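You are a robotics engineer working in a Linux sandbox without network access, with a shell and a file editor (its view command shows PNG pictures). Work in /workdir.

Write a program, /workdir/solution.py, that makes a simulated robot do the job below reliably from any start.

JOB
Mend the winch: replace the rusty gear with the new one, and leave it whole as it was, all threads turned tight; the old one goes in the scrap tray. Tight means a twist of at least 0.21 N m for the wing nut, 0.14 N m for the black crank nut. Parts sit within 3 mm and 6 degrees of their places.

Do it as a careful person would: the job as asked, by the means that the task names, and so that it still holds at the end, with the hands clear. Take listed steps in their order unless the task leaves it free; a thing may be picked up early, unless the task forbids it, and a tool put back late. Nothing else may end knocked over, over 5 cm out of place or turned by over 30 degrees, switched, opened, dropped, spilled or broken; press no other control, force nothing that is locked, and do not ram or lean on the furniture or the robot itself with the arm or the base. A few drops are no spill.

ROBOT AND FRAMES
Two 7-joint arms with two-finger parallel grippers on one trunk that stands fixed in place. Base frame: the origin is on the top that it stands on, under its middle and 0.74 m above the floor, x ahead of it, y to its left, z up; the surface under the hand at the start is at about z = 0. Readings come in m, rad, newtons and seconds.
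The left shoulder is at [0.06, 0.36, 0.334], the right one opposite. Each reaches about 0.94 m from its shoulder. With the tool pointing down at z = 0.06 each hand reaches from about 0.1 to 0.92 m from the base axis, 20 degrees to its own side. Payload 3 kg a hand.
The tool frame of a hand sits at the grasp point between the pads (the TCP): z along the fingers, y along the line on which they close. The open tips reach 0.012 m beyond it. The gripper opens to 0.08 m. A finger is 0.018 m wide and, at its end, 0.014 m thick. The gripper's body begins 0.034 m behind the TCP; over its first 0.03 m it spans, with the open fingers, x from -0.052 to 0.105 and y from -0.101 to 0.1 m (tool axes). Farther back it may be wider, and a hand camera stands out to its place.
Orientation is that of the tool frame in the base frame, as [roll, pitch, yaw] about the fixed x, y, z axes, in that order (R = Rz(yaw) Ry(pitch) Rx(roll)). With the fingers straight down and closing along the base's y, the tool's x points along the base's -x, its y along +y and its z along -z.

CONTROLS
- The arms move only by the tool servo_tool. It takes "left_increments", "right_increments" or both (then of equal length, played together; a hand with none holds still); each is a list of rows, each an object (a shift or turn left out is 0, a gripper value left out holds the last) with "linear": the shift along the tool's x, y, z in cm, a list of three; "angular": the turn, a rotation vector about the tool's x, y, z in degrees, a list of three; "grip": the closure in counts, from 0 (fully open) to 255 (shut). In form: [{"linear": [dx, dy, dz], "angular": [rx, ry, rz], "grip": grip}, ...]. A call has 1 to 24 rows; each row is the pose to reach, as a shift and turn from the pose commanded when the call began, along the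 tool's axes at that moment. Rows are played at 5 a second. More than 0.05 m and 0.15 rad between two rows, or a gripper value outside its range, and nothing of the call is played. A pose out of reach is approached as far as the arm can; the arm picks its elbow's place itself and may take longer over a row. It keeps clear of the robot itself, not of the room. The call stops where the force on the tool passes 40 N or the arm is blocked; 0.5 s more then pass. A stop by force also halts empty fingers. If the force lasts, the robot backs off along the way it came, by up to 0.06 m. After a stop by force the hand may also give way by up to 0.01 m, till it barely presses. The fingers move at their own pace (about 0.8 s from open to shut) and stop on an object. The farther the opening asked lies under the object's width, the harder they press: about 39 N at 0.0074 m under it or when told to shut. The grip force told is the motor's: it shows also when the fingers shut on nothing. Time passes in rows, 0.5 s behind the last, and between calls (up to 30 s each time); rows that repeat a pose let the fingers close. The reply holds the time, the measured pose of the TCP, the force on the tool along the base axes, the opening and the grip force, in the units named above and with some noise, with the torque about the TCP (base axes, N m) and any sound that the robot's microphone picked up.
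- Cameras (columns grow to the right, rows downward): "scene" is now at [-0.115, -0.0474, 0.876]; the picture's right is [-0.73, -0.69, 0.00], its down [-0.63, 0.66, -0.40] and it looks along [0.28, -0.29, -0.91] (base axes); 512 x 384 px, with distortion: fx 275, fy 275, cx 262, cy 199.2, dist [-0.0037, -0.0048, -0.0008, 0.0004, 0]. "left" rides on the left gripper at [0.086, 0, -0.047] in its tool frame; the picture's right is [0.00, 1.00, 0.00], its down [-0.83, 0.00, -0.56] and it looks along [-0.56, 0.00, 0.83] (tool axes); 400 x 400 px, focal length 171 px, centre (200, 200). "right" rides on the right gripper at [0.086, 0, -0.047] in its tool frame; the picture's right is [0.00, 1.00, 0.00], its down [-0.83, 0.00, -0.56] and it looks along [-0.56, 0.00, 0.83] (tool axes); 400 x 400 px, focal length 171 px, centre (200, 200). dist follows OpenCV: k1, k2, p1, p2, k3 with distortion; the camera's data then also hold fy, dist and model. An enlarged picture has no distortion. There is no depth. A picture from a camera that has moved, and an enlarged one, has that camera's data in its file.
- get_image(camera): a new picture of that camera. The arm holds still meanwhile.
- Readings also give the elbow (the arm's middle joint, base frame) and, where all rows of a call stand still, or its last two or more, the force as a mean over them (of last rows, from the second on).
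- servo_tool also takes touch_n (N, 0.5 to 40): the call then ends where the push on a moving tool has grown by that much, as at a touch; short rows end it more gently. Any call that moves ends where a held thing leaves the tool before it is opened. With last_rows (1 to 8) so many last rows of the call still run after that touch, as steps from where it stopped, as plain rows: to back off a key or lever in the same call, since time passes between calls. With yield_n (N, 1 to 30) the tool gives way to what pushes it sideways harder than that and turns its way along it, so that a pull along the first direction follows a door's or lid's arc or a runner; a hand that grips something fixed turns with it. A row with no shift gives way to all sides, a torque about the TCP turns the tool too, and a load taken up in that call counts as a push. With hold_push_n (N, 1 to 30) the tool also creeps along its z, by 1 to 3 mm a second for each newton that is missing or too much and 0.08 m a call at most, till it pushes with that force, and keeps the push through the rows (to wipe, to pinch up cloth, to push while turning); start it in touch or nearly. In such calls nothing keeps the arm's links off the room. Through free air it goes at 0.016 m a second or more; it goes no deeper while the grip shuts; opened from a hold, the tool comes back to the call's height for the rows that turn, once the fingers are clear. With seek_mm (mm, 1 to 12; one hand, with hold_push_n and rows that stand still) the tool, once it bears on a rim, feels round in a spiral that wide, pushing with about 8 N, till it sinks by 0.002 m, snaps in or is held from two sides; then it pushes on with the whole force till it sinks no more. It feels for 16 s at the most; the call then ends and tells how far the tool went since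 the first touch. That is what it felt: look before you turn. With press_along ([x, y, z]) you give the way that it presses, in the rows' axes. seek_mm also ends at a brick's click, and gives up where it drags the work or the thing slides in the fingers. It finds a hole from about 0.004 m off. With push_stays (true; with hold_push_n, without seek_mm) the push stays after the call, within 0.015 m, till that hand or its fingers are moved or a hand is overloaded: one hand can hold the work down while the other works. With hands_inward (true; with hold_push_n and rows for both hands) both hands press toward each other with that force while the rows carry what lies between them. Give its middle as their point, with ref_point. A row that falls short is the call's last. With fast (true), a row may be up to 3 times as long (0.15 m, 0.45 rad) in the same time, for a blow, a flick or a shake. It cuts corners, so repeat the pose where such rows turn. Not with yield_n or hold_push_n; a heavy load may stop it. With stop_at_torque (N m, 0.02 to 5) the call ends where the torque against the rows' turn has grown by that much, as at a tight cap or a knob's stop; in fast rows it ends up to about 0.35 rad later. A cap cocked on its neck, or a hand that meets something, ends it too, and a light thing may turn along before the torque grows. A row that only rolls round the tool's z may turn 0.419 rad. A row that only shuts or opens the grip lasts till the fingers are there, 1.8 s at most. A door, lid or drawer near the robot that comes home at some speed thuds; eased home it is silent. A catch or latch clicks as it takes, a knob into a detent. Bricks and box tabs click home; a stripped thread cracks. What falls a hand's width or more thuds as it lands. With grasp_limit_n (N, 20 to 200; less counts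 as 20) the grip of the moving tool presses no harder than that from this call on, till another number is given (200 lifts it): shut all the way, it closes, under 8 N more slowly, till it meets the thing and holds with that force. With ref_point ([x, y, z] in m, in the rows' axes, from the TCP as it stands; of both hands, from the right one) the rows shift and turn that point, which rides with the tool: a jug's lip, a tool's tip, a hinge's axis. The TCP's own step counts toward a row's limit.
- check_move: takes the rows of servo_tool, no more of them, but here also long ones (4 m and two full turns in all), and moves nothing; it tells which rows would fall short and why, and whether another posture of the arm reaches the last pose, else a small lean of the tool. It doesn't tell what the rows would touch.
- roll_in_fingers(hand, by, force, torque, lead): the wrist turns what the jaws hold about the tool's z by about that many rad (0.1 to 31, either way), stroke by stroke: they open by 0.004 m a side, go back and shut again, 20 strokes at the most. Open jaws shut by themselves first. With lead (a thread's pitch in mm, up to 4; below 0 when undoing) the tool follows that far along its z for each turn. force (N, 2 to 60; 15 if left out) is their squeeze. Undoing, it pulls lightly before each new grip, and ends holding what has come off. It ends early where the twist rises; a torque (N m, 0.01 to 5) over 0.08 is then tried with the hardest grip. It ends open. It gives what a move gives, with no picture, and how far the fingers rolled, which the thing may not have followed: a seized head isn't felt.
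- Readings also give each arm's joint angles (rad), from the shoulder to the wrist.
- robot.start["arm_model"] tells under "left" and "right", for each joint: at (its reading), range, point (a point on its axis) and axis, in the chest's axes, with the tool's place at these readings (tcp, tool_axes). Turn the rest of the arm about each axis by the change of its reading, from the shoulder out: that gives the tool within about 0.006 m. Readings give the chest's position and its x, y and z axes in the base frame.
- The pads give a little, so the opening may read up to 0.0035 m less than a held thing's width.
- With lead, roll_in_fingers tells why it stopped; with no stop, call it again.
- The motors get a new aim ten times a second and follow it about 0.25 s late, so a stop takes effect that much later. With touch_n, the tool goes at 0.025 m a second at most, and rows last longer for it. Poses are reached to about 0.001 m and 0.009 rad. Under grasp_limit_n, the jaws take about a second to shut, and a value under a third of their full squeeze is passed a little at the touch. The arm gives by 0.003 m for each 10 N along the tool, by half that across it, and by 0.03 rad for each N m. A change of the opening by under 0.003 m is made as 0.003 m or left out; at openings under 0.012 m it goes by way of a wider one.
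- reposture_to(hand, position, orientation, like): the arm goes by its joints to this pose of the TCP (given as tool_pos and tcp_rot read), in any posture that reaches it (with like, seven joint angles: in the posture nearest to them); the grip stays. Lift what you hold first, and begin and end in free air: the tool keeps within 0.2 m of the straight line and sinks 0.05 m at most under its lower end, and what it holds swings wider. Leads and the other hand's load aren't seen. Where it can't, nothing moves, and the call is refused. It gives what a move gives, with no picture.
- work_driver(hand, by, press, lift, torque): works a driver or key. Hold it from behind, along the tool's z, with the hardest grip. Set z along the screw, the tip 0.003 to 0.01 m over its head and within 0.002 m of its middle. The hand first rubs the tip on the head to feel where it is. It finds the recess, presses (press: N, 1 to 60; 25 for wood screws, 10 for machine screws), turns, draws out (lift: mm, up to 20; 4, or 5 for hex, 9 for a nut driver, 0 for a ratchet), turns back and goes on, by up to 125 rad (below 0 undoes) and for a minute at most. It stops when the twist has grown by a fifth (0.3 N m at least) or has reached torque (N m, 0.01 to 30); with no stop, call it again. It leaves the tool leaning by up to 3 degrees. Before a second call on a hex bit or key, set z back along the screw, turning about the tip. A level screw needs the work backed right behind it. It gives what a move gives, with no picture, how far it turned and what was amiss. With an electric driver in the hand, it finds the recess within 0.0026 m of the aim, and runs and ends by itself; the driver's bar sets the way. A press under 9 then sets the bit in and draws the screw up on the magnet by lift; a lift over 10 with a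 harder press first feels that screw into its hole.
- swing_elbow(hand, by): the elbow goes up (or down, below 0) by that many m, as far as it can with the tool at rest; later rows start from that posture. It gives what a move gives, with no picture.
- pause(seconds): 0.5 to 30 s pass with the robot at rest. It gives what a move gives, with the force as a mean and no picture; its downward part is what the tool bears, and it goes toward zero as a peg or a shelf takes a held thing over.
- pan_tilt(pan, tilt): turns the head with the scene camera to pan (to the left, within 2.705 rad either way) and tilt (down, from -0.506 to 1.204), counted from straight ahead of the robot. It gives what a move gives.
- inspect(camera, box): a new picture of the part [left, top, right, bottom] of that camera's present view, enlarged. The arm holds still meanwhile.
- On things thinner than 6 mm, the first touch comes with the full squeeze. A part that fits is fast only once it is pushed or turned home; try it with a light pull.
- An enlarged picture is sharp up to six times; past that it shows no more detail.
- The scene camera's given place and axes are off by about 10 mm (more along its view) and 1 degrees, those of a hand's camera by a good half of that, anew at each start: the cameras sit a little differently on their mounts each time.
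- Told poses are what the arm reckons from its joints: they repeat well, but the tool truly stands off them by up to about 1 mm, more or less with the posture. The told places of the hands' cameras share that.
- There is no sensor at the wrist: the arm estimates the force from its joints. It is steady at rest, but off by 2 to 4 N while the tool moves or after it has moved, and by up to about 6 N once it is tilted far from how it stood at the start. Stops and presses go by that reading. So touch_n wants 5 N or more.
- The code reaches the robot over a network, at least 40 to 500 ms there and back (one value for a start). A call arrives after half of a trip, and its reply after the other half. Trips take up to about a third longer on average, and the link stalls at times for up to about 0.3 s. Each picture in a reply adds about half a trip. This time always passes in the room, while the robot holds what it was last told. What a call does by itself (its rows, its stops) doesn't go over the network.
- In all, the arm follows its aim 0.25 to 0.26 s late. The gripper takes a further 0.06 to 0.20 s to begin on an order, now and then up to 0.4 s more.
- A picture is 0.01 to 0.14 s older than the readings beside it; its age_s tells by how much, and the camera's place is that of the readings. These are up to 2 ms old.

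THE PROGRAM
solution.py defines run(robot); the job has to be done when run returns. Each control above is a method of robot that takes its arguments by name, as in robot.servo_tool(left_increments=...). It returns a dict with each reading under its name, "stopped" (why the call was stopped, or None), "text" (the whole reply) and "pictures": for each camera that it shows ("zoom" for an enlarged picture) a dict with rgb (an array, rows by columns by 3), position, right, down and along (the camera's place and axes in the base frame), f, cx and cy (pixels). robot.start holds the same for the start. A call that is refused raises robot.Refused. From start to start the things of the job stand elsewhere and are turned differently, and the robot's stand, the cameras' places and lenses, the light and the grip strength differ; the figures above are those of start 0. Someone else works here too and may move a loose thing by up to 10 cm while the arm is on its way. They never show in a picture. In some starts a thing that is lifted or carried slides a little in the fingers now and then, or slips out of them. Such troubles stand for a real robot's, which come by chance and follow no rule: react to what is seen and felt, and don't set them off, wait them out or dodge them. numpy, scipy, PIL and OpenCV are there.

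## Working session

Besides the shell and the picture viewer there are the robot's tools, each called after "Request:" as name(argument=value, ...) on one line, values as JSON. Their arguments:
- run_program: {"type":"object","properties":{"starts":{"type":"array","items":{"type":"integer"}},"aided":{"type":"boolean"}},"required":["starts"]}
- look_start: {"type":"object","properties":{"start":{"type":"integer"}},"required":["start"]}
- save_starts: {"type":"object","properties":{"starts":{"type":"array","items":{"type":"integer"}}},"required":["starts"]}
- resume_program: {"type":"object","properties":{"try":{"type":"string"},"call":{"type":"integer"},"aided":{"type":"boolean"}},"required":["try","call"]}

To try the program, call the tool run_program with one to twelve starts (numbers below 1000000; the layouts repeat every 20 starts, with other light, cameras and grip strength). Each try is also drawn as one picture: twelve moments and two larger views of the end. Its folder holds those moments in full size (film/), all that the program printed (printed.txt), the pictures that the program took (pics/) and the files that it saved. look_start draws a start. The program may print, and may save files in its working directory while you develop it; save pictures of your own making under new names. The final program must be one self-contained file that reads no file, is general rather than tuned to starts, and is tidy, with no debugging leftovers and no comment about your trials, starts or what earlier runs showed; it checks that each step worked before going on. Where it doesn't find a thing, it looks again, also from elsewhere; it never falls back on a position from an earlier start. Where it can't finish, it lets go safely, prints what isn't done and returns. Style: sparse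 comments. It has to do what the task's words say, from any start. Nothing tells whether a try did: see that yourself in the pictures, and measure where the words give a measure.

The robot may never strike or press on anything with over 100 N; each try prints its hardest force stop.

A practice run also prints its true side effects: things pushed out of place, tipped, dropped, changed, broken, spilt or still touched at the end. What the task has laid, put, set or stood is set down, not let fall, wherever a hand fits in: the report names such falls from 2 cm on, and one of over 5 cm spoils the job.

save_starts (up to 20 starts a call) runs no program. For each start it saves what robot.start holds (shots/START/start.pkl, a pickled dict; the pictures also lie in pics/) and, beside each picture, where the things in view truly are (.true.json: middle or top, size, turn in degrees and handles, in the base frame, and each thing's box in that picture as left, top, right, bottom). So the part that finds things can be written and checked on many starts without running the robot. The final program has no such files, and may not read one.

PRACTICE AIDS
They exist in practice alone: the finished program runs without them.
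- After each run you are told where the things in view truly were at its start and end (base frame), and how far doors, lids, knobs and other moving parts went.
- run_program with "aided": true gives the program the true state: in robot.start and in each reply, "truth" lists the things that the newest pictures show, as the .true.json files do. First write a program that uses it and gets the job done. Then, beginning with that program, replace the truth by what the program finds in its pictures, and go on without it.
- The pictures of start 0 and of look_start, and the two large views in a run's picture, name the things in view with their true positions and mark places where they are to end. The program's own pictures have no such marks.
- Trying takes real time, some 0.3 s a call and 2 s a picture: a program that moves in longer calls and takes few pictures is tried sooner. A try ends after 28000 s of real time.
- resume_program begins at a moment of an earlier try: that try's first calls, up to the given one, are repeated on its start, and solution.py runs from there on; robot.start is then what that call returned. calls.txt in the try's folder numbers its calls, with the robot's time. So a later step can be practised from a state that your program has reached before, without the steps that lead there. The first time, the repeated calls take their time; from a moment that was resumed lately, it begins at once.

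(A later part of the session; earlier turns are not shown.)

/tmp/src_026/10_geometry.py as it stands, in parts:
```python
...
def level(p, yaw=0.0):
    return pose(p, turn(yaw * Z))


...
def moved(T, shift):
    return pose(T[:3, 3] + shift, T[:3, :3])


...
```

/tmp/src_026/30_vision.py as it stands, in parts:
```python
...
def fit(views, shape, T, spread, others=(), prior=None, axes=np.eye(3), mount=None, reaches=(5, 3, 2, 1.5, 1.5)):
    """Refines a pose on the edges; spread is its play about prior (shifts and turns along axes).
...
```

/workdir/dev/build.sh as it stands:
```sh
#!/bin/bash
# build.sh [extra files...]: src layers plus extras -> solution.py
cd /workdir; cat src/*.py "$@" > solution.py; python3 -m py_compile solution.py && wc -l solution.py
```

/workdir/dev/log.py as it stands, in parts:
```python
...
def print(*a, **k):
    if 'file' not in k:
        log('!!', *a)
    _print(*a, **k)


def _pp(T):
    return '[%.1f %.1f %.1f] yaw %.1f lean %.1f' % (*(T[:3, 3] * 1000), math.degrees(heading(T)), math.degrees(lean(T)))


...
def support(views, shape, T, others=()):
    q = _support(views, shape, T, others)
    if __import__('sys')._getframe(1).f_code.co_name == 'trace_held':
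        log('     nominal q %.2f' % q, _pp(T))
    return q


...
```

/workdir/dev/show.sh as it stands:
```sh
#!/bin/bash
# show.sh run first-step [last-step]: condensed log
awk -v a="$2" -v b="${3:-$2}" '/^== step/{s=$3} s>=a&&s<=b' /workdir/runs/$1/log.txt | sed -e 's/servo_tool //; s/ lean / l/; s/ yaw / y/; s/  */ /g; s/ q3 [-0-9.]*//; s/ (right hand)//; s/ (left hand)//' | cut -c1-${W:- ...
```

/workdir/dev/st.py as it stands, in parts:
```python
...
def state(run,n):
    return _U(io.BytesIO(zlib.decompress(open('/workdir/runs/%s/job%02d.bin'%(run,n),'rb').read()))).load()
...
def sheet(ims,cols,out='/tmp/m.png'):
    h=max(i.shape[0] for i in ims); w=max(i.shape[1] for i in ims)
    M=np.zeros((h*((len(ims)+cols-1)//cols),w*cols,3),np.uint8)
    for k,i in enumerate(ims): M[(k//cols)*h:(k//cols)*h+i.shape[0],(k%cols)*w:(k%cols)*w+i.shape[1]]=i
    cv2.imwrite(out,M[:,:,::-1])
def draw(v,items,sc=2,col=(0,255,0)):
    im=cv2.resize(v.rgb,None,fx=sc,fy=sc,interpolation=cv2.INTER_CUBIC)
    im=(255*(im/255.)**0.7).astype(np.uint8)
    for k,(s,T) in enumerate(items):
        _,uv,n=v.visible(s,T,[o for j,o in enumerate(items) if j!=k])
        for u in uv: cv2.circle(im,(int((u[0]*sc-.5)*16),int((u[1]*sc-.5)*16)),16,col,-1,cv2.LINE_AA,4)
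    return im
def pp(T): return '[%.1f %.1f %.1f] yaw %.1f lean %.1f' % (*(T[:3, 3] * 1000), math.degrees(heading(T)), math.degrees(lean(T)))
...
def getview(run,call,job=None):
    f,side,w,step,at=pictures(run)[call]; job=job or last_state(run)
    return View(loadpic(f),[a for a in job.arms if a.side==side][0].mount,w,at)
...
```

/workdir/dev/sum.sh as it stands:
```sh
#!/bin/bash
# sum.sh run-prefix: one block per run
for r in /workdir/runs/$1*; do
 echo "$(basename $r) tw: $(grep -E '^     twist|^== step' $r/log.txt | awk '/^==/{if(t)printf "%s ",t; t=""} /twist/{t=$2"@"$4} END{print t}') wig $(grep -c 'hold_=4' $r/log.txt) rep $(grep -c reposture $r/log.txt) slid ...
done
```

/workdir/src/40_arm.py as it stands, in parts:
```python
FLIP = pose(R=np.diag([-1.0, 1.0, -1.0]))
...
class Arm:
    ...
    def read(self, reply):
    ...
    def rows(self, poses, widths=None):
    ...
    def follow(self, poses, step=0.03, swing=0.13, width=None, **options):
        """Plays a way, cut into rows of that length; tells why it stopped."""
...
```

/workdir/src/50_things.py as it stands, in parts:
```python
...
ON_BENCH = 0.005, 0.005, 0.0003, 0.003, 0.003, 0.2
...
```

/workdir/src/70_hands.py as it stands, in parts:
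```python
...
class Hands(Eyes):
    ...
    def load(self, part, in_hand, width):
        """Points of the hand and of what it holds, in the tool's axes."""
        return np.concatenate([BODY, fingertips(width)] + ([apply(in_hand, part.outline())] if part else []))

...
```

```bash
cd /workdir; dev/sum.sh 040; W=200 dev/show.sh 040_start203 16 | head -50
```

```text
040_start200 tw: 0.40@-30 0.46@-31 0.41@-9  wig 2 rep 0 slid 1/4 short 8 minq  0.68  0.68  0.69   
040_start202 tw: 0.64@-91 0.46@-42 0.41@-5  wig 1 rep 0 slid 2/8 short 0 minq  0.12  0.29  0.29   
040_start203 tw: 0.51@-83 0.40@-28 0.40@-6  wig 6 rep 0 slid 0/38 short 0 minq  0.10  0.24  0.25   
040_start204 tw: 0.53@-33 0.35@-84  wig 1 rep 2 slid 0/6 short 0 minq  0.57  0.61  0.62   
040_start205 tw: 0.50@-32 0.45@-28 0.47@-3  wig 1 rep 0 slid 1/3 short 0 minq  0.65  0.69  0.69   
040_start206 tw: 0.47@-26 0.52@-24 0.48@-13  wig 1 rep 0 slid 0/3 short 8 minq  0.52  0.61  0.63   
040_start207 tw: 0.35@-27 0.64@-53 0.36@-16  wig 6 rep 0 slid 2/36 short 26 minq  0.09  0.52  0.52   
040_start214 tw: 0.37@-32 0.34@-27 0.30@-5  wig 2 rep 1 slid 4/12 short 32 minq  0.26  0.59  0.61   
040_start216 tw: 0.66@-97 0.36@-29 0.59@-11  wig 1 rep 1 slid 1/8 short 0 minq  0.67  0.68  0.68   limit at 62 N 
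040_start218 tw:  wig 0 rep 0 slid 0/3 short 0 minq  0.65  0.68  0.68   
== step 16 put_back after call 763
 > slide_winch 
 > plan_slide 
 plan ('left', '[83.0 0.0 59.0] y0.0 l34.4', '[290.7 157.1 -0.0] yaw -22.7 lean 0.0')
 > grasp left winch 
 #764 right=5 t1448 [359.2 -2.3 146.0] y158.0 l0.3 f[-2. -0. 0.] tq -0.01 w 45.3 q7 -1.84 q2 0.09 ey -0.28
 #765 right=5 t1450 [374.4 -139.2 145.5] y122.0 l0.2 f[-1. 0. 1.] tq 0.04 w 45.3 q7 -1.54 q2 -0.11 ey -0.33
 #766 right=6 t1452 [390.0 -275.3 145.0] y80.1 l0.5 f[-1. 2. -0.] tq 0.05 w 45.3 q7 -1.17 q2 -0.23 ey -0.35
 #767 right=8 t1454 [406.1 -412.4 329.6] y36.4 l0.4 f[-1. 1. -0.] tq 0.10 w 45.3 q7 -0.77 q2 -0.62 ey -0.35
 #768 left_=22 t1459 [393.3 111.4 136.3] y-23.5 l34.3 f[1. 0. 1.] tq 0.20 w 59.2 q7 0.45 q2 0.51 ey 0.37
 #769 swing_elbow hand=left by=0.2 t1461 [393.2 111.3 136.3] y-23.5 l34.3 f[1. 0. 0.] tq 0.15 w 59.2 q7 0.24 q2 0.31 ey 0.31
 T winch frame [0.318, 0.145, 0.055] y-23.0 t0 z0.0
 T new gear [0.344, 0.134, 0.056] y35.0 t0 z0.012
 T winch crank [0.36, 0.165, 0.106] y-26.0 t2 z0.08
 T wing nut [0.248, 0.176, 0.067] y-55.0 t0 z0.058 & [0.387, 0.115, 0.067] y-16.0 t0 z0.058
 T black crank nut [0.344, 0.134, 0.108] y-12.0 t0 z0.1
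 #771 inspect camer=left box=[127, 39, 370, 282]
 match n3034 [317.0 145.5 0.0] y-23.6 l0.0 q 0.51 (1.0s)
 #772 left_=1 t1464 [393.2 111.3 136.2] y-23.5 l34.3 f[1. 1. 0.] tq 0.15 w 59.2 q7 0.24 q2 0.31 ey 0.31
 #773 left_=2 t1466 [393.4 111.5 85.2] y-23.8 l34.3 f[ 1. -1. 0.] tq 0.03 w 59.2 q7 0.28 q2 0.43 ey 0.30
 #775 inspect camer=left box=[81, 0, 400, 319]
 match n3034 [317.5 145.3 0.0] y-23.4 l0.0 q 0.51 (0.8s)
 #776 left_=1 t1469 [394.4 111.3 85.0] y-23.4 l34.2 f[ 1. -0. -0.] tq -0.03 w 59.2 q7 0.28 q2 0.43 ey 0.30
 #777 left_=8 touch=8 t1471 [394.6 111.5 59.5] y-23.4 l34.2 f[1. 1. 0.] tq 0.14 w 59.2 q7 0.29 q2 0.50 ey 0.30
 #778 left_=1 t1473 [394.5 111.4 59.6] y-23.4 l34.2 f[2. 0. 0.] tq 0.02 w 46.0 q7 0.29 q2 0.50 ey 0.30
 #779 left_=8 t1475 [371.2 124.2 59.8] y-22.6 l33.7 f[13. -3. -0.] tq -0.19 w 46.0 q7 0.29 q2 0.44 ey 0.30
 #780 left_=1 t1477 [371.2 124.1 59.8] y-22.6 l33.7 f[ 3. 0. -0.] tq 0.00 w 59.8 q7 0.29 q2 0.44 ey 0.30
 #781 left_=2 t1478 [367.2 125.0 89.5] y-22.6 l34.1 f[-0. 1. -2.] tq -0.05 w 59.8 q7 0.26 q2 0.35 ey 0.31
 #783 inspect camer=left box=[80, 0, 400, 320]
 T winch frame [0.294, 0.156, 0.055] y-22.0 t0 z0.0
 T new gear [0.321, 0.145, 0.056] y36.0 t0 z0.012
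 T winch cover plate [0.294, 0.156, 0.06] y-23.0 t0 z0.054
 T winch crank [0.336, 0.177, 0.106] y-25.0 t2 z0.08
 T wing nut [0.224, 0.185, 0.067] y-54.0 t0 z0.058 & [0.364, 0.128, 0.067] y-15.0 t0 z0.058
 T black crank nut [0.321, 0.145, 0.108] y-11.0 t0 z0.1
 match n3034 [294.3 156.0 -0.5] y-22.4 l0.5 q 0.43 (0.7s)
 match n3034 [294.3 156.0 -0.5] y-22.4 l0.5 q 0.43 (0.9s)
!! Trying again: the winch is not where it was
 > recover
 #784 left_=1 t1482 [367.1 124.7 89.4] y-22.6 l34.2 f[-0. 1. -2.] tq -0.06 w 66.0 q7 0.26 q2 0.36 ey 0.31
 #785 left_=3 t1483 [366.9 125.0 155.3] y-22.7 l34.0 f[-0. -0. -1.] tq -0.21 w 66.0 q7 0.20 q2 0.18 ey 0.31
 #786 left_=5 t1485 [367.3 124.7 154.4] y-22.8 l0.5 f[ 1. -1. -2.] tq -0.12 w 66.0 q7 0.14 q2 -0.15 ey 0.31
 > find winch
 #787 left_=9 t1487 [295.2 154.6 199.8] y-86.6 l0.2 f[-1. -0. -1.] tq 0.00 w 66.0 q7 -0.98 q2 -0.54 ey 0.38
 > guesses left winch 0.1200
 #789 inspect camer=left box=[22, 0, 366, 344]
 #791 inspect camer=left box=[25, 0, 365, 340]
 match n3034 [294.2 158.9 0.0] y-22.0 l0.0 q 0.66 (2.1s)
 #793 inspect camer=left box=[0, 0, 400, 400]
 match n3034 [294.1 158.9 -0.0] y-22.0 l0.0 q 0.66 (2.1s)
```

```bash
cd /workdir && W=220 dev/show.sh 040_start204 14 | head -32; echo; W=220 dev/show.sh 040_start218 6 | tail -32
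```

```text
== step 14 put_on crank after call 567
 > choose crank 
 plan ('right', '[0.0 0.0 18.5] y180.0 l0.0', '[205.5 34.8 83.5] yaw -96.5 lean 0.0')
 > grasp right crank 
 #568 right=1 t1012 [201.3 -11.5 112.4] y119.1 l0.3 f[-0. 1. -0.] tq -0.04 w 18.4 q7 -1.43 q2 0.32 ey -0.25
 #569 right=1 t1013 [201.1 -11.5 113.3] y119.1 l0.3 f[-1. 1. -0.] tq -0.12 w 18.4 q7 -1.42 q2 0.32 ey -0.25
 #570 right=1 t1014 [202.1 -10.4 114.3] y119.1 l0.3 f[-1. 2. 1.] tq -0.12 w 18.4 q7 -1.42 q2 0.32 ey -0.25
 #571 right=1 t1015 [200.9 -11.7 112.0] y119.1 l0.4 f[-0. 1. 2.] tq 0.05 w 18.4 q7 -1.42 q2 0.32 ey -0.25
!! Trying again: the right arm fell short
 > recover
 #572 right=1 t1016 [200.9 -11.7 112.0] y119.1 l0.4 f[0. 0. 2.] tq 0.05 w 24.5 q7 -1.42 q2 0.32 ey -0.25
 #573 right=2 t1016 [200.9 -11.8 112.8] y119.1 l0.4 f[-1. 0. 1.] tq 0.08 w 24.5 q7 -1.42 q2 0.33 ey -0.25
 #574 right=2 t1017 [201.0 -11.8 112.8] y119.1 l0.4 f[-1. 0. 1.] tq 0.07 w 24.5 q7 -1.42 q2 0.33 ey -0.25
 #575 right=1 t1018 [201.0 -11.8 112.8] y119.1 l0.4 f[-1. 0. 1.] tq 0.08 w 24.5 q7 -1.42 q2 0.33 ey -0.25
!! Trying again: the right arm fell short
 > recover
 #576 right=1 t1019 [201.0 -11.8 112.7] y119.1 l0.4 f[-1. 0. 1.] tq 0.07 w 30.2 q7 -1.42 q2 0.32 ey -0.25
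 #577 right=2 t1020 [201.4 -11.0 113.4] y119.1 l0.4 f[-0. 0. 0.] tq 0.19 w 30.2 q7 -1.42 q2 0.33 ey -0.25
 #578 right=2 t1020 [201.5 -11.2 114.4] y119.1 l0.4 f[-0. 1. 1.] tq 0.01 w 30.2 q7 -1.42 q2 0.33 ey -0.25
 #579 right=1 t1021 [201.4 -11.3 113.4] y119.1 l0.4 f[0. 1. 1.] tq 0.02 w 30.2 q7 -1.42 q2 0.33 ey -0.25
!! Trying again: the right arm fell short
 > recover
 #580 right=1 t1022 [201.3 -10.6 113.1] y119.1 l0.4 f[0. 1. 2.] tq 0.05 w 36.4 q7 -1.42 q2 0.33 ey -0.25
 #581 right=2 t1023 [202.1 -10.4 114.2] y119.1 l0.4 f[0. 0. 1.] tq 0.09 w 36.4 q7 -1.42 q2 0.33 ey -0.25
 #582 right=2 t1023 [202.3 -9.3 115.2] y119.1 l0.4 f[-0. 0. 1.] tq 0.00 w 36.4 q7 -1.43 q2 0.34 ey -0.25
 #583 right=1 t1024 [202.4 -10.6 114.1] y119.0 l0.4 f[0. 1. 1.] tq 0.08 w 36.4 q7 -1.43 q2 0.34 ey -0.25
!! Trying again: the right arm fell short
 > recover
 #584 right=1 t1025 [202.4 -10.5 114.0] y119.1 l0.4 f[0. 1. 1.] tq 0.08 w 42.5 q7 -1.43 q2 0.34 ey -0.25
 #585 right=2 t1026 [202.2 -10.3 114.8] y119.1 l0.4 f[ 0. -2. 1.] tq -0.03 w 42.5 q7 -1.43 q2 0.34 ey -0.25
 #586 right=2 t1027 [203.4 -10.5 115.0] y119.1 l0.4 f[ 0. -0. 2.] tq 0.03 w 42.5 q7 -1.43 q2 0.34 ey -0.25
 #587 right=1 t1027 [202.2 -9.4 114.8] y119.1 l0.4 f[-0. 0. 1.] tq 0.00 w 42.5 q7 -1.42 q2 0.34 ey -0.25

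 #211 right=1 t498 [380.4 88.0 350.1] y99.4 l0.2 f[-0. -1. -2.] tq 0.05 w 2.2 q7 -0.78 q2 0.01 ey -0.29
!! Trying again: it found no way there; nothing moved
 > recover
 > lift right wing nut
 #212 right=4 touch=12 t500 [379.9 88.1 368.6] y99.4 l0.2 f[-2. -1. -3.] tq -0.07 w 2.2 q7 -0.74 q2 0.05 ey -0.30
 > park wing nut 
 > choose wing nut 
 plan ('right', '[0.0 0.0 24.0] y0.0 l0.0', '[70.0 -680.0 0.0] yaw -150.0 lean 0.0')
 > set_down right 
 #213 right=1 t502 [379.3 87.1 350.7] y99.4 l0.5 f[-1. -1. -2.] tq 0.02 w 2.2 q7 -0.74 q2 0.04 ey -0.30
!! Trying again: it found no way there; nothing moved
 > give_up
 > lift right wing nut
 #214 right=4 touch=12 t504 [379.3 87.6 368.2] y99.4 l0.5 f[-1. -2. -1.] tq -0.11 w 2.2 q7 -0.73 q2 0.07 ey -0.31
 > park wing nut 
 > choose wing nut 
 plan ('right', '[0.0 0.0 24.0] y0.0 l0.0', '[430.0 -660.0 0.0] yaw 60.0 lean 0.0')
 > set_down right 
 #215 right=1 t505 [379.6 87.3 350.2] y99.4 l0.5 f[-0. -1. -0.] tq 0.04 w 2.2 q7 -0.76 q2 0.03 ey -0.30
 #216 right=24 touch=6 t511 [379.7 87.3 267.0] y99.4 l0.5 f[ 1. -1. -2.] tq 0.12 w 2.2 q7 -0.94 q2 -0.20 ey -0.24
 #217 right=24 touch=6 t516 [379.8 87.8 184.0] y99.4 l0.5 f[0. 0. 0.] tq 0.06 w 2.2 q7 -1.11 q2 -0.40 ey -0.18
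 #218 right=24 touch=6 t522 [380.3 87.7 101.0] y99.4 l0.5 f[-1. -1. -1.] tq 0.03 w 2.2 q7 -1.24 q2 -0.56 ey -0.14
 #219 right=24 touch=6 t525 [380.2 88.3 74.7] y99.2 l1.3 f[-1. -2. -3.] tq 0.00 w 2.2 q7 -1.27 q2 -0.62 ey -0.12 STOP row 10: touch; line
 T winch frame [0.257, 0.099, 0.055] y46.0 t0 z0.0
 T winch cover plate [0.257, 0.099, 0.06] y46.0 t0 z0.054
 T wing nut [0.205, 0.044, 0.067] y46.0 t0 z0.058 & [0.381, 0.089, 0.059] y99.0 t1 z0.049
 T rusty gear [0.278, 0.12, 0.056] y47.0 t0 z0.012
 #220 right=1 t526 [380.1 88.2 75.1] y99.5 l1.1 f[-1. -2. -2.] tq -0.07 w 16.3 q7 -1.28 q2 -0.62 ey -0.12
 #221 right=9 t529 [379.9 87.2 329.5] y99.5 l0.6 f[ 2. -2. -2.] tq -0.18 w 16.3 q7 -0.80 q2 -0.02 ey -0.29
 #222 left_=1 t531 [406.0 412.4 329.5] y-36.4 l0.2 f[ 1. -0. -1.] tq 0.10 w 73.9 q7 -0.81 q2 -0.62 ey 0.33
!! Stopped: too many setbacks. Not done: take the wing nut off, take the wing nut off, take the cover plate off, scrap the rusty gear, fit the new gear, fit the cover plate, fit the wing nut, fit the wing nut, fit the cr
!! steps 6
```

```bash
cd /workdir && grep -nE "^  #(55[0-9]|56[0-9]) " runs/040_start204/log.txt | cut -c1-330 | tail -14; grep -n reposture runs/040_start204/log.txt | cut -c1-300; echo; grep -E "^  #(17[0-9]|18[0-9]|19[0-9]) |plan |== step [56]" runs/040_start218/log.txt | tail -34 | cut -c1-190
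```

```text
764:  #550 servo_tool right=1 t994 [200.3 -12.3 84.0] yaw 131.8 lean 0.3 f[-0. -0.  2.] tq -0.08 w 18.4 q3 -1.13 q7 -1.67 q2 0.28 ey -0.23
766:  #552 servo_tool right=1 t996 [200.3 -12.3 83.9] yaw 132.1 lean 0.3 f[0. 0. 2.] tq 0.09 w 2.2 q3 -1.13 q7 -1.67 q2 0.28 ey -0.23
767:  #553 servo_tool right=2 t997 [200.3 -12.3 83.9] yaw 127.1 lean 0.3 f[ 1.  1. -0.] tq 0.32 w 2.5 q3 -1.13 q7 -1.60 q2 0.29 ey -0.23
769:  #555 servo_tool right=1 t1000 [200.3 -12.2 83.9] yaw 126.5 lean 0.3 f[ 1.  1. -0.] tq -0.02 w 18.4 q3 -1.14 q7 -1.59 q2 0.29 ey -0.23
771:  #557 servo_tool right=1 t1002 [200.3 -12.2 83.9] yaw 126.9 lean 0.2 f[0. 0. 0.] tq 0.14 w 2.2 q3 -1.13 q7 -1.59 q2 0.29 ey -0.23
772:  #558 servo_tool right=2 t1002 [200.3 -12.2 83.9] yaw 122.1 lean 0.3 f[2. 0. 2.] tq 0.46 w 2.5 q3 -1.16 q7 -1.54 q2 0.31 ey -0.22
774:  #560 servo_tool right=1 t1005 [200.3 -12.2 83.9] yaw 121.5 lean 0.3 f[ 2. -0.  1.] tq 0.07 w 18.4 q3 -1.16 q7 -1.53 q2 0.31 ey -0.22
776:  #562 servo_tool right=1 t1007 [200.3 -12.2 83.8] yaw 121.8 lean 0.3 f[ 1. -0.  1.] tq 0.27 w 2.5 q3 -1.15 q7 -1.54 q2 0.31 ey -0.22
777:  #563 servo_tool right=1 t1007 [200.2 -12.2 83.8] yaw 119.8 lean 0.3 f[1. 0. 1.] tq 0.37 w 2.5 q3 -1.16 q7 -1.50 q2 0.32 ey -0.22
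779:  #565 servo_tool right=1 t1009 [200.3 -12.2 83.8] yaw 119.1 lean 0.3 f[0. 0. 0.] tq 0.02 w 18.4 q3 -1.16 q7 -1.50 q2 0.32 ey -0.22
781:  #567 servo_tool right=1 t1012 [201.3 -11.7 112.3] yaw 119.1 lean 0.3 f[-1.  1. -0.] tq -0.04 w 18.4 q3 -1.51 q7 -1.43 q2 0.32 ey -0.25
786:  #568 servo_tool right=1 t1012 [201.3 -11.5 112.4] yaw 119.1 lean 0.3 f[-0.  1. -0.] tq -0.04 w 18.4 q3 -1.51 q7 -1.43 q2 0.32 ey -0.25
787:  #569 servo_tool right=1 t1013 [201.1 -11.5 113.3] yaw 119.1 lean 0.3 f[-1.  1. -0.] tq -0.12 w 18.4 q3 -1.52 q7 -1.42 q2 0.32 ey -0.25
77:  #56 reposture_to hand=left posit=[0.34502471383730293, -0.038573597346793165, 0.33] like=[np.float64(0.95), -0.2, 0, 2.2, 0, 1.13, -0.7853981633974483] orien=[-3.1415926535897927, 0.0, 1.406194490192345] t107 [345.1 -39.0 330.5] yaw -99.4 lean 0.2 f[ 1. -0.  0.] tq -0.18 w 59.8 q3 0.04 q7 -0.79
270:  #189 reposture_to hand=right posit=[0.34502471383730293, 0.038573597346793165, 0.33] like=[np.float64(0.95), -0.2, 0, 2.2, 0, 1.13, -0.7853981633974483] orien=[-3.1415926535897927, 0.0, -1.406194490192345] t386 [345.2 38.2 329.8] yaw 99.3 lean 0.5 f[-0.  0.  1.] tq -0.03 w 18.4 q3 0.02 q7 -0.7

  #173 servo_tool right=1 t427 [308.4 154.7 88.5] yaw -160.2 lean 0.3 f[ 2. -0. -1.] tq -0.04 w 18.2 q3 0.79 q7 -1.88 q2 0.65 ey -0.23
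  #174 servo_tool right=2 t428 [307.8 153.7 135.3] yaw -160.7 lean 0.1 f[ 1. -2. -2.] tq -0.04 w 18.2 q3 0.89 q7 -1.93 q2 0.56 ey -0.25
  #175 servo_tool right=24 t434 [307.9 154.6 135.9] yaw 26.3 lean 0.2 f[ 0. -2. -0.] tq -0.10 w 18.2 q3 0.37 q7 0.81 q2 0.38 ey -0.21
  #176 servo_tool right=1 t435 [307.9 154.6 135.5] yaw 19.1 lean 0.2 f[ 1. -2. -2.] tq -0.06 w 18.2 q3 0.35 q7 0.93 q2 0.38 ey -0.21
  #178 inspect camer=right box=[0, 0, 271, 271]
  #179 servo_tool right=1 t438 [308.5 154.2 135.5] yaw 19.8 lean 0.2 f[ 0. -2. -2.] tq -0.05 w 18.2 q3 0.35 q7 0.92 q2 0.38 ey -0.21
  #180 servo_tool right=14 touch=8 t442 [308.3 154.7 86.9] yaw 19.8 lean 0.2 f[-1. -1. -0.] tq 0.00 w 18.2 q3 0.31 q7 0.95 q2 0.48 ey -0.19
  #181 servo_tool right=1 t443 [308.3 154.5 87.0] yaw 19.8 lean 0.2 f[-1. -1. -0.] tq 0.01 w 2.6 q3 0.31 q7 0.95 q2 0.48 ey -0.19
  #182 servo_tool right=10 t446 [309.1 155.0 87.9] yaw -160.7 lean 0.1 f[ 4.  2. -0.] tq -0.07 w 2.2 q3 0.84 q7 -1.84 q2 0.69 ey -0.23
  #183 servo_tool right=2 t448 [309.1 154.9 87.9] yaw -160.7 lean 0.1 f[ 4.  4. -8.] tq -0.07 w 2.2 q3 0.84 q7 -1.84 q2 0.69 ey -0.23
  #184 servo_tool right=1 t448 [309.1 154.9 87.9] yaw -160.7 lean 0.1 f[ 4.  2. -0.] tq -0.08 w 2.2 q3 0.84 q7 -1.84 q2 0.69 ey -0.23
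  #185 servo_tool right=1 t450 [308.3 154.1 87.9] yaw -160.6 lean 0.1 f[ 1. -1. -1.] tq -0.05 w 18.2 q3 0.84 q7 -1.84 q2 0.68 ey -0.24
  #186 servo_tool right=2 t451 [308.0 153.5 134.9] yaw -160.7 lean 0.1 f[ 2. -2. -2.] tq -0.12 w 18.2 q3 0.96 q7 -1.88 q2 0.61 ey -0.25
  #187 servo_tool right=24 t457 [308.5 154.0 135.0] yaw 26.5 lean 0.3 f[ 0. -1. -2.] tq -0.03 w 18.2 q3 0.43 q7 0.84 q2 0.39 ey -0.21
  #188 servo_tool right=1 t458 [308.7 154.1 134.6] yaw 19.3 lean 0.2 f[ 0. -0. -1.] tq -0.05 w 18.2 q3 0.41 q7 0.95 q2 0.39 ey -0.21
  #190 inspect camer=right box=[0, 0, 272, 272]
  #191 servo_tool right=1 t461 [308.8 154.1 134.6] yaw 19.2 lean 0.2 f[ 0. -0. -1.] tq -0.06 w 18.2 q3 0.41 q7 0.95 q2 0.39 ey -0.21
  #192 servo_tool right=14 touch=8 t465 [308.7 153.5 88.4] yaw 19.2 lean 0.2 f[ 2. -1.  0.] tq 0.09 w 18.2 q3 0.36 q7 0.99 q2 0.49 ey -0.19
  #193 servo_tool right=1 t466 [308.6 154.2 88.9] yaw 19.3 lean 0.1 f[ 2. -1.  3.] tq 0.09 w 2.2 q3 0.36 q7 0.99 q2 0.49 ey -0.19
  #194 servo_tool right=10 t469 [309.4 154.8 89.6] yaw -160.4 lean 0.1 f[ 3. -2.  2.] tq -0.10 w 2.2 q3 0.90 q7 -1.81 q2 0.72 ey -0.24
  #195 servo_tool right=2 t471 [307.7 154.5 92.6] yaw -160.6 lean 0.1 f[ 1. -1. -2.] tq -0.15 w 2.2 q3 0.91 q7 -1.81 q2 0.72 ey -0.24
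  #196 servo_tool right=2 t472 [307.9 154.6 95.0] yaw -160.7 lean 0.1 f[ 1. -0. -1.] tq -0.14 w 2.2 q3 0.91 q7 -1.81 q2 0.71 ey -0.24
  #197 servo_tool right=4 touch=12 t474 [307.6 154.3 112.8] yaw -160.7 lean 0.1 f[ 2.  0. -0.] tq -0.07 w 2.2 q3 0.95 q7 -1.83 q2 0.68 ey -0.25
     plan ('right', '[0.0 0.0 24.0] yaw 0.0 lean 0.0', '[350.0 -660.0 0.0] yaw 0.0 lean 0.0')
  #198 servo_tool right=9 t476 [318.2 -49.0 240.2] yaw 163.1 lean 0.2 f[ 2. -1. -3.] tq -0.16 w 2.2 q3 2.11 q7 -1.51 q2 0.55 ey -0.46
  #199 servo_tool right=10 t479 [380.1 87.9 350.3] yaw 99.5 lean 0.2 f[ 1.  1. -1.] tq -0.13 w 2.2 q3 1.87 q7 -0.78 q2 0.01 ey -0.30
     plan ('right', '[0.0 0.0 24.0] yaw 0.0 lean 0.0', '[290.0 -720.0 0.0] yaw 0.0 lean 0.0')
     plan ('right', '[0.0 0.0 24.0] yaw 0.0 lean 0.0', '[350.0 -580.0 0.0] yaw 0.0 lean 0.0')
     plan ('right', '[0.0 0.0 24.0] yaw 0.0 lean 0.0', '[370.0 -740.0 0.0] yaw 0.0 lean 0.0')
     plan ('right', '[0.0 0.0 24.0] yaw 0.0 lean 0.0', '[210.0 -740.0 0.0] yaw -60.0 lean 0.0')
     plan ('right', '[0.0 0.0 24.0] yaw 0.0 lean 0.0', '[130.0 -740.0 0.0] yaw -120.0 lean 0.0')
     plan ('right', '[0.0 0.0 24.0] yaw 0.0 lean 0.0', '[330.0 220.0 0.0] yaw 90.0 lean 0.0')
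     plan ('right', '[0.0 0.0 24.0] yaw 0.0 lean 0.0', '[70.0 -680.0 0.0] yaw -150.0 lean 0.0')
     plan ('right', '[0.0 0.0 24.0] yaw 0.0 lean 0.0', '[430.0 -660.0 0.0] yaw 60.0 lean 0.0')
```

```bash
cd /workdir && grep -A40 "> find winch" runs/040_start203/log.txt | grep -E "match|second" | cut -c1-120; cat > /tmp/v1.py <<'E'
import sys; sys.path.insert(0,'/workdir/dev')
from st import *
run='040_start203'; job=state(run,16); w=job.winch
ims=[]
for c,T in ((783,level([.2943,.156,0],np.radians(-22.4))),(791,level([.2942,.1589,0],np.radians(-22)))):
    v=getview(run,c,job); T=fit([v],w.shape,T,ON_BENCH); print(pp(T),support([v],w.shape,T))
    ims.append(draw(v,[(w.shape,T)],2))
print([(a.side,a.mount.error*1000) for a in job.arms])
for p,s in w.fitted.items(): print(p.name,pp(s))
sheet(ims,2)
E
python3 /tmp/v1.py
```

```text
     match n3034 [294.2 158.9 0.0] yaw -22.0 lean 0.0 q 0.66 (2.1s)
     match n3034 [294.1 158.9 -0.0] yaw -22.0 lean 0.0 q 0.66 (2.1s)
   > second_look left winch  
     match n3034 [291.1 156.1 0.0] yaw -22.2 lean 0.0 q 0.44 (3.0s)
     match n3034 [294.3 159.0 -2.7] yaw -23.4 lean 1.5 q 0.50 (2.6s)
     second 0.41 [294.3 159.0 -2.7] yaw -23.4 lean 1.5
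   > second_look left winch  
     match n3034 [291.2 156.0 0.0] yaw -22.2 lean 0.0 q 0.44 (2.8s)
     match n3034 [293.3 159.3 -2.0] yaw -23.1 lean 1.9 q 0.53 (2.5s)
     second 0.40 [293.3 159.3 -2.0] yaw -23.1 lean 1.9
     match n3034 [291.2 156.0 0.0] yaw -22.2 lean 0.0 q 0.60 (1.9s)
     match n3034 [291.2 155.9 0.0] yaw -22.1 lean 0.0 q 0.62 (2.0s)
   > second_look left winch  
     match n3034 [291.2 156.0 0.0] yaw -22.0 lean 0.0 q 0.40 (2.6s)
     match n3034 [293.7 155.8 -4.1] yaw -22.5 lean 0.8 q 0.49 (2.9s)
     second 0.41 [293.7 155.8 -4.1] yaw -22.5 lean 0.8
   > second_look left winch  
     match n3034 [291.9 157.3 -0.0] yaw -23.1 lean 0.0 q 0.39 (2.7s)
     match n3034 [293.9 155.7 -4.2] yaw -22.5 lean 0.7 q 0.50 (2.6s)
     second 0.42 [293.9 155.7 -4.2] yaw -22.5 lean 0.7
[293.9 156.2 0.0] yaw -22.1 lean 0.0 0.4551008239031103
[294.0 159.1 -0.0] yaw -22.0 lean 0.0 0.6664428300417755
[('right', array([-4.3502,  0.2318, -2.2368,  2.6714, -5.2473,  3.3403])), ('left', array([  5.7593,  -0.1549, -14.3746,   2.0103,  -0.3841,  -3.4648]))]
new gear [29.0 0.0 12.0] yaw -0.5 lean 0.0
cover plate [0.0 0.0 54.0] yaw -0.1 lean 0.0
wing nut [-76.0 0.0 58.0] yaw 146.1 lean 0.0
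wing nut [76.0 0.0 58.0] yaw -174.7 lean 0.0
crank [29.0 0.0 83.5] yaw -0.3 lean 0.0
black nut [29.0 -0.0 100.0] yaw -147.4 lean 0.0
```

View /tmp/m.png

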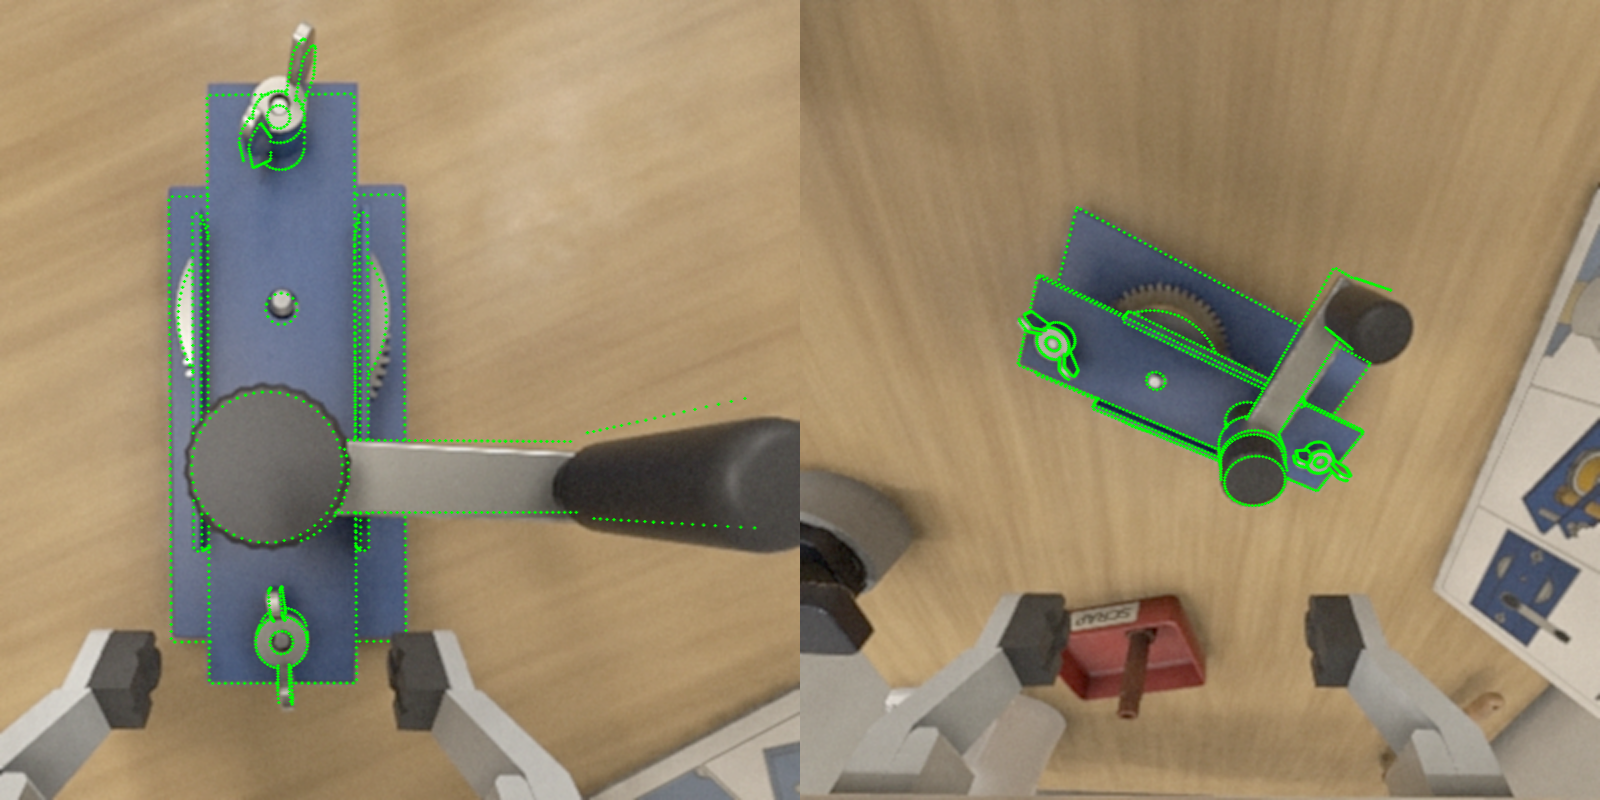

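```bash
cd /workdir && awk '/== step 12/,/== step 14/' runs/040_start204/log.txt | grep -E "^==|swing|STOP|^  #(4[0-9][05]|5[0-4][05]) " | sed -E 's/lean [0-9.]+ f\[.*\] tq [-0-9.]+//' | cut -c1-200; grep -c . runs/040_start204/calls.txt; tail -5 runs/040_start204/calls.txt | cut -c1-250
```

```text
== step 12 screw_on wing nut after call 383
  #386 swing_elbow hand=right by=0.2 t703 [270.0 200.4 135.5] yaw 89.6  w 16.6 q3 0.45 q7 -0.15 q2 0.47 ey -0.19
  #398 swing_elbow hand=right by=0.2 t718 [216.8 139.6 114.6] yaw -152.7  w 2.2 q3 0.62 q7 -2.08 q2 0.37 ey -0.22
  #400 inspect camer=right box=[127, 110, 384, 367]
  #405 servo_tool right=3 touch=6 t724 [216.1 138.9 92.4] yaw -152.5  w 2.2 q3 0.58 q7 -2.05 q2 0.42 ey -0.21
  #406 servo_tool right=3 touch=5 t725 [215.9 138.8 87.9] yaw -152.3  w 2.5 q3 0.57 q7 -2.04 q2 0.44 ey -0.20 STOP row 3 (right hand): touch; line
  #410 servo_tool right=15 t735 [216.1 139.0 89.9] yaw -152.6  w 13.3 q3 0.54 q7 -2.05 q2 0.42 ey -0.20
  #415 servo_tool right=12 stop_=0.45 t751 [215.5 139.6 87.9] yaw -1.6  w 13.7 q3 -0.18 q7 1.19 q2 0.37 ey -0.17
  #420 servo_tool right=15 t767 [215.1 139.1 87.0] yaw -152.3  w 13.3 q3 0.33 q7 -2.17 q2 0.38 ey -0.19
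  #425 servo_tool right=12 stop_=0.45 t784 [215.2 139.4 85.8] yaw -1.5  w 13.7 q3 -0.41 q7 1.05 q2 0.40 ey -0.16
  #430 servo_tool right=15 t800 [215.2 139.6 84.6] yaw -152.6  w 13.3 q3 0.13 q7 -2.27 q2 0.37 ey -0.18
  #440 servo_tool right=3 t816 [215.2 139.6 83.9] yaw -156.5  w 2.2 q3 0.10 q7 -2.23 q2 0.37 ey -0.18
  #445 servo_tool right=4 t821 [215.2 139.5 83.8] yaw -167.7  w 2.2 q3 0.07 q7 -2.05 q2 0.37 ey -0.18
  #450 servo_tool right=3 t826 [215.2 139.5 83.7] yaw -177.0  w 2.2 q3 0.04 q7 -1.90 q2 0.37 ey -0.18
  #455 servo_tool right=3 t832 [215.2 139.5 83.7] yaw 175.2  w 2.5 q3 -0.01 q7 -1.80 q2 0.37 ey -0.18
== step 13 screw_on wing nut after call 459
  #460 servo_tool right=1 t838 [215.6 138.7 137.6] yaw 174.7  w 18.4 q3 0.00 q7 -1.78 q2 0.24 ey -0.21
  #465 swing_elbow hand=right by=0.2 t845 [410.2 -317.9 135.3] yaw 59.7  w 18.4 q3 -0.47 q7 -0.80 q2 -0.17 ey -0.38
  #475 servo_tool right=4 touch=12 t855 [409.6 -318.0 42.0] yaw 59.7  w 2.2 q3 -0.22 q7 -1.29 q2 0.23 ey -0.31
  #484 servo_tool right=3 touch=5 t867 [201.0 -12.0 88.5] yaw -156.9  w 2.2 q3 -0.06 q7 -2.38 q2 0.07 ey -0.26 STOP row 3 (right hand): touch; line
  #485 servo_tool right=17 t871 [201.5 -11.9 88.2] yaw 23.0  w 2.2 q3 -0.21 q7 0.73 q2 0.07 ey -0.26
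  #490 servo_tool right=15 t883 [200.4 -12.4 89.0] yaw -157.2  w 13.7 q3 -0.25 q7 -2.41 q2 0.07 ey -0.26
  #495 servo_tool right=12 stop_=0.45 t901 [200.3 -12.1 87.6] yaw -6.1  w 14.0 q3 -1.13 q7 0.81 q2 0.24 ey -0.23
  #500 servo_tool right=15 t918 [200.4 -12.1 86.0] yaw -157.3  w 13.7 q3 -0.87 q7 -2.63 q2 0.14 ey -0.24
  #505 servo_tool right=12 stop_=0.45 t934 [200.2 -12.0 85.0] yaw -5.8  w 14.0 q3 -1.33 q7 0.45 q2 0.65 ey -0.21
  #510 servo_tool right=3 t948 [200.3 -12.1 84.1] yaw 40.4  w 13.7 q3 -1.29 q7 -0.31 q2 0.54 ey -0.21
  #520 servo_tool right=1 t962 [200.4 -12.2 83.6] yaw -163.2  w 18.4 q3 -0.93 q7 -2.61 q2 0.17 ey -0.24
  #525 servo_tool right=1 t967 [200.4 -12.2 83.6] yaw -175.2  w 18.4 q3 -0.98 q7 -2.44 q2 0.19 ey -0.23
  #530 servo_tool right=1 t973 [200.3 -12.2 83.5] yaw 173.7  w 18.4 q3 -1.00 q7 -2.27 q2 0.20 ey -0.23
  #535 servo_tool right=1 t978 [200.3 -12.3 83.4] yaw 162.1  w 18.4 q3 -1.05 q7 -2.11 q2 0.23 ey -0.23
  #540 servo_tool right=1 t984 [200.2 -12.2 83.3] yaw 150.3  w 18.4 q3 -1.07 q7 -1.93 q2 0.24 ey -0.23
  #545 servo_tool right=1 t989 [200.2 -12.2 83.3] yaw 140.3  w 18.4 q3 -1.10 q7 -1.80 q2 0.27 ey -0.23
== step 14 put_on crank after call 567
603
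599 1037.2 s servo_tool
600 1038.1 s servo_tool
601 1038.9 s servo_tool
602 1039.7 s servo_tool
603 1040.8 s servo_tool
```

```bash
cd /workdir && cat > dev/x_esc.py <<'E'


def run(robot):
    arm = Arm.__new__(Arm); arm.robot, arm.side, arm.sign, arm.held = robot, 'right', 1, None
    arm.shoulder = np.array([0.06, -0.36, 0])
    r = arm.read(robot.pause(seconds=0.5)); arm.goal = arm.at
    print(arm.joints, r['right_elbow'], r['left_tool_pos'], r['left_elbow'])
    for d in ([0, 0, .03], [.01, 0, .03], [.03, 0, .03], [.03, 0, 0], [0, -.03, .03], [0, .03, .03]):
        print(d, robot.check_move(**arm.rows([moved(arm.at, np.array(d))]))['text'][:260])
    for by in (0.2, -0.05, 0.2):
        r = arm.read(robot.swing_elbow(hand='right', by=by)); arm.goal = arm.at
        print(by, arm.joints, r['right_elbow'], r['stopped'], r['text'].split('\n')[0][:150])
        print(robot.check_move(**arm.rows([moved(arm.at, 0.03 * Z)]))['text'][:260])
E
dev/build.sh dev/log.py dev/x_esc.py
```

```text
2028 solution.py
```

Request:
resume_program(try="040_start204", call=567, aided=true)

```text
start 204: the program ran to its end; ended at 1016 s after 13 calls; force stops 0; side effects: none; picture: runs/041_start204/film.png
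truly, at the start (base frame, m): winch frame middle [0.263, 0.213, 0.055], turned -107.0 degrees; new gear middle [0.321, 0.057, 0.044], turned 31.0 degrees; winch cover plate middle [0.263, 0.213, 0.06], turned -107.0 degrees; winch crank middle [0.288, 0.175, 0.106], turned -107.0 degrees; wing nut middle [0.286, 0.286, 0.067], turned -107.0 degrees; wing nut middle [0.24, 0.141, 0.067], turned -107.0 degrees; black crank nut middle [0.254, 0.185, 0.108], turned -107.0 degrees; winch scrap top [0.263, -0.165, 0.004], turned -174.0 degrees; leaflet middle [0.473, 0.249, 0.133], turned -94.0 degrees; oil can middle [0.63, 0.58, 0.093], turned -75.0 degrees; scrap tray middle [0.263, -0.165, 0.018], turned -174.0 degrees
truly, at the end (base frame, m): winch frame middle [0.208, 0.064, 0.055], turned -96.0 degrees; new gear middle [0.205, 0.034, 0.056], turned 143.0 degrees; winch cover plate middle [0.207, 0.064, 0.06], turned -96.0 degrees; winch crank middle [0.501, -0.237, 0.024], turned -119.0 degrees; wing nut middle [0.215, 0.139, 0.068], turned -5.0 degrees; wing nut middle [0.2, -0.012, 0.067], turned -60.0 degrees; black crank nut middle [0.47, -0.099, 0.008], turned 155.0 degrees; scrap tray middle [0.263, -0.165, 0.018], turned -174.0 degrees; leaflet middle [0.473, 0.249, 0.133], turned -94.0 degrees; oil can middle [0.63, 0.58, 0.093], turned -75.0 degrees
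[ 2.85  0.32 -1.51  2.76  0.75  0.48 -1.43] [-0.015, -0.251, 0.6329] [0.3047, 0.6117, 0.3299] [-0.053, 0.3111, 0.637]
[0, 0, 0.03] right hand would fall short: row 1 (row 1: joint 1 at its end (1 is at the shoulder); short by 0.031 m and 0.0 rad; another posture of the arm reaches the last pose)
[0.01, 0, 0.03] right hand would fall short: row 1 (row 1: joint 1 at its end (1 is at the shoulder); short by 0.032 m and 0.0 rad; another posture of the arm reaches the last pose)
[0.03, 0, 0.03] right hand would fall short: row 1 (row 1: joint 1 at its end (1 is at the shoulder); short by 0.041 m and 0.0 rad; another posture of the arm reaches the last pose)
[0.03, 0, 0] every row is in reach
[0, -0.03, 0.03] right hand would fall short: row 1 (row 1: joint 1 at its end (1 is at the shoulder); short by 0.043 m and 0.0 rad; another posture of the arm reaches the last pose)
[0, 0.03, 0.03] right hand would fall short: row 1 (row 1: joint 1 at its end (1 is at the shoulder); short by 0.041 m and 0.0 rad; another posture of the arm reaches the last pose)
0.2 [ 2.85  0.32 -1.51  2.76  0.75  0.48 -1.43] [-0.015, -0.251, 0.6329] None clock: 1013.8
right hand would fall short: row 1 (row 1: joint 1 at its end (1 is at the shoulder); short by 0.031 m and 0.0 rad; another posture of the arm reaches the last pose)
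-0.05 [ 2.85  0.32 -1.51  2.76  0.75  0.48 -1.43] [-0.015, -0.251, 0.6329] None clock: 1014.7
right hand would fall short: row 1 (row 1: joint 1 at its end (1 is at the shoulder); short by 0.031 m and 0.0 rad; another posture of the arm reaches the last pose)
0.2 [ 2.85  0.32 -1.51  2.76  0.75  0.48 -1.43] [-0.015, -0.251, 0.6329] None clock: 1015.7
right hand would fall short: row 1 (row 1: joint 1 at its end (1 is at the shoulder); short by 0.031 m and 0.0 rad; another posture of the arm reaches the last pose)
```

```bash
cd /workdir && cat > dev/x_esc.py <<'E'


def run(robot):
    arm = Arm.__new__(Arm); arm.robot, arm.side, arm.sign, arm.held, arm.bumps = robot, 'right', 1, None, 0
    arm.shoulder = np.array([0.06, -0.36, 0])
    r = arm.read(robot.pause(seconds=0.5)); arm.goal = arm.at
    def show(w): print(w, arm.joints, _pp(arm.at @ FLIP))
    def swing():
        arm.read(robot.swing_elbow(hand='right', by=0.2)); show('swing')
    arm.follow([moved(arm.goal, -0.004 * Z)]); show('down'); swing()
    arm.follow([moved(arm.goal, -0.008 * Z)]); show('down'); swing(); swing()
    for k in range(4):
        arm.follow([moved(arm.goal, 0.02 * Z)]); show('up')
    swing()
    print(robot.start.keys())
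E
dev/build.sh dev/log.py dev/x_esc.py; python3 - <<'E'
import pickle,glob,numpy as np
s=pickle.load(open(sorted(glob.glob('/workdir/shots/*/start.pkl'))[0],'rb'))
m=s['arm_model']['right']
for k,v in m.items(): print(k,np.round(np.array(v),3).tolist() if not isinstance(v,(str,dict)) else v)
E
```

```text
2030 solution.py
at [-0.309, -0.444, -0.006, 2.405, -0.0, 1.182, -0.314]
range [[-2.862, 2.862], [-1.728, 1.728], [-2.862, 2.862], [0.105, 3.037], [-2.862, 2.862], [-0.576, 3.124], [-3.648, 2.077]]
point [[0.06, -0.36, 0.0], [0.06, -0.36, 0.0], [-0.069, -0.319, 0.285], [0.002, -0.342, 0.321], [0.369, -0.461, 0.251], [0.369, -0.461, 0.251], [0.453, -0.488, 0.144]]
axis [[0.0, 0.0, 1.0], [0.304, 0.953, 0.0], [-0.409, 0.131, 0.903], [0.31, 0.951, 0.003], [0.88, -0.286, -0.38], [0.31, 0.951, 0.002], [-0.001, 0.003, -1.0]]Traceback (most recent call last):
    return bound(*args, **kwds)
numpy._core._exceptions._UFuncOutputCastingError: Cannot cast ufunc 'multiply' output from dtype('float64') to dtype('bool') with casting rule 'same_kind'

During handling of the above exception, another exception occurred:

Traceback (most recent call last):
  File "<stdin>", line 4, in <module>
numpy._core._exceptions._UFuncOutputCastingError: Cannot cast ufunc 'multiply' output from dtype('float64') to dtype('bool') with casting rule 'same_kind'
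```

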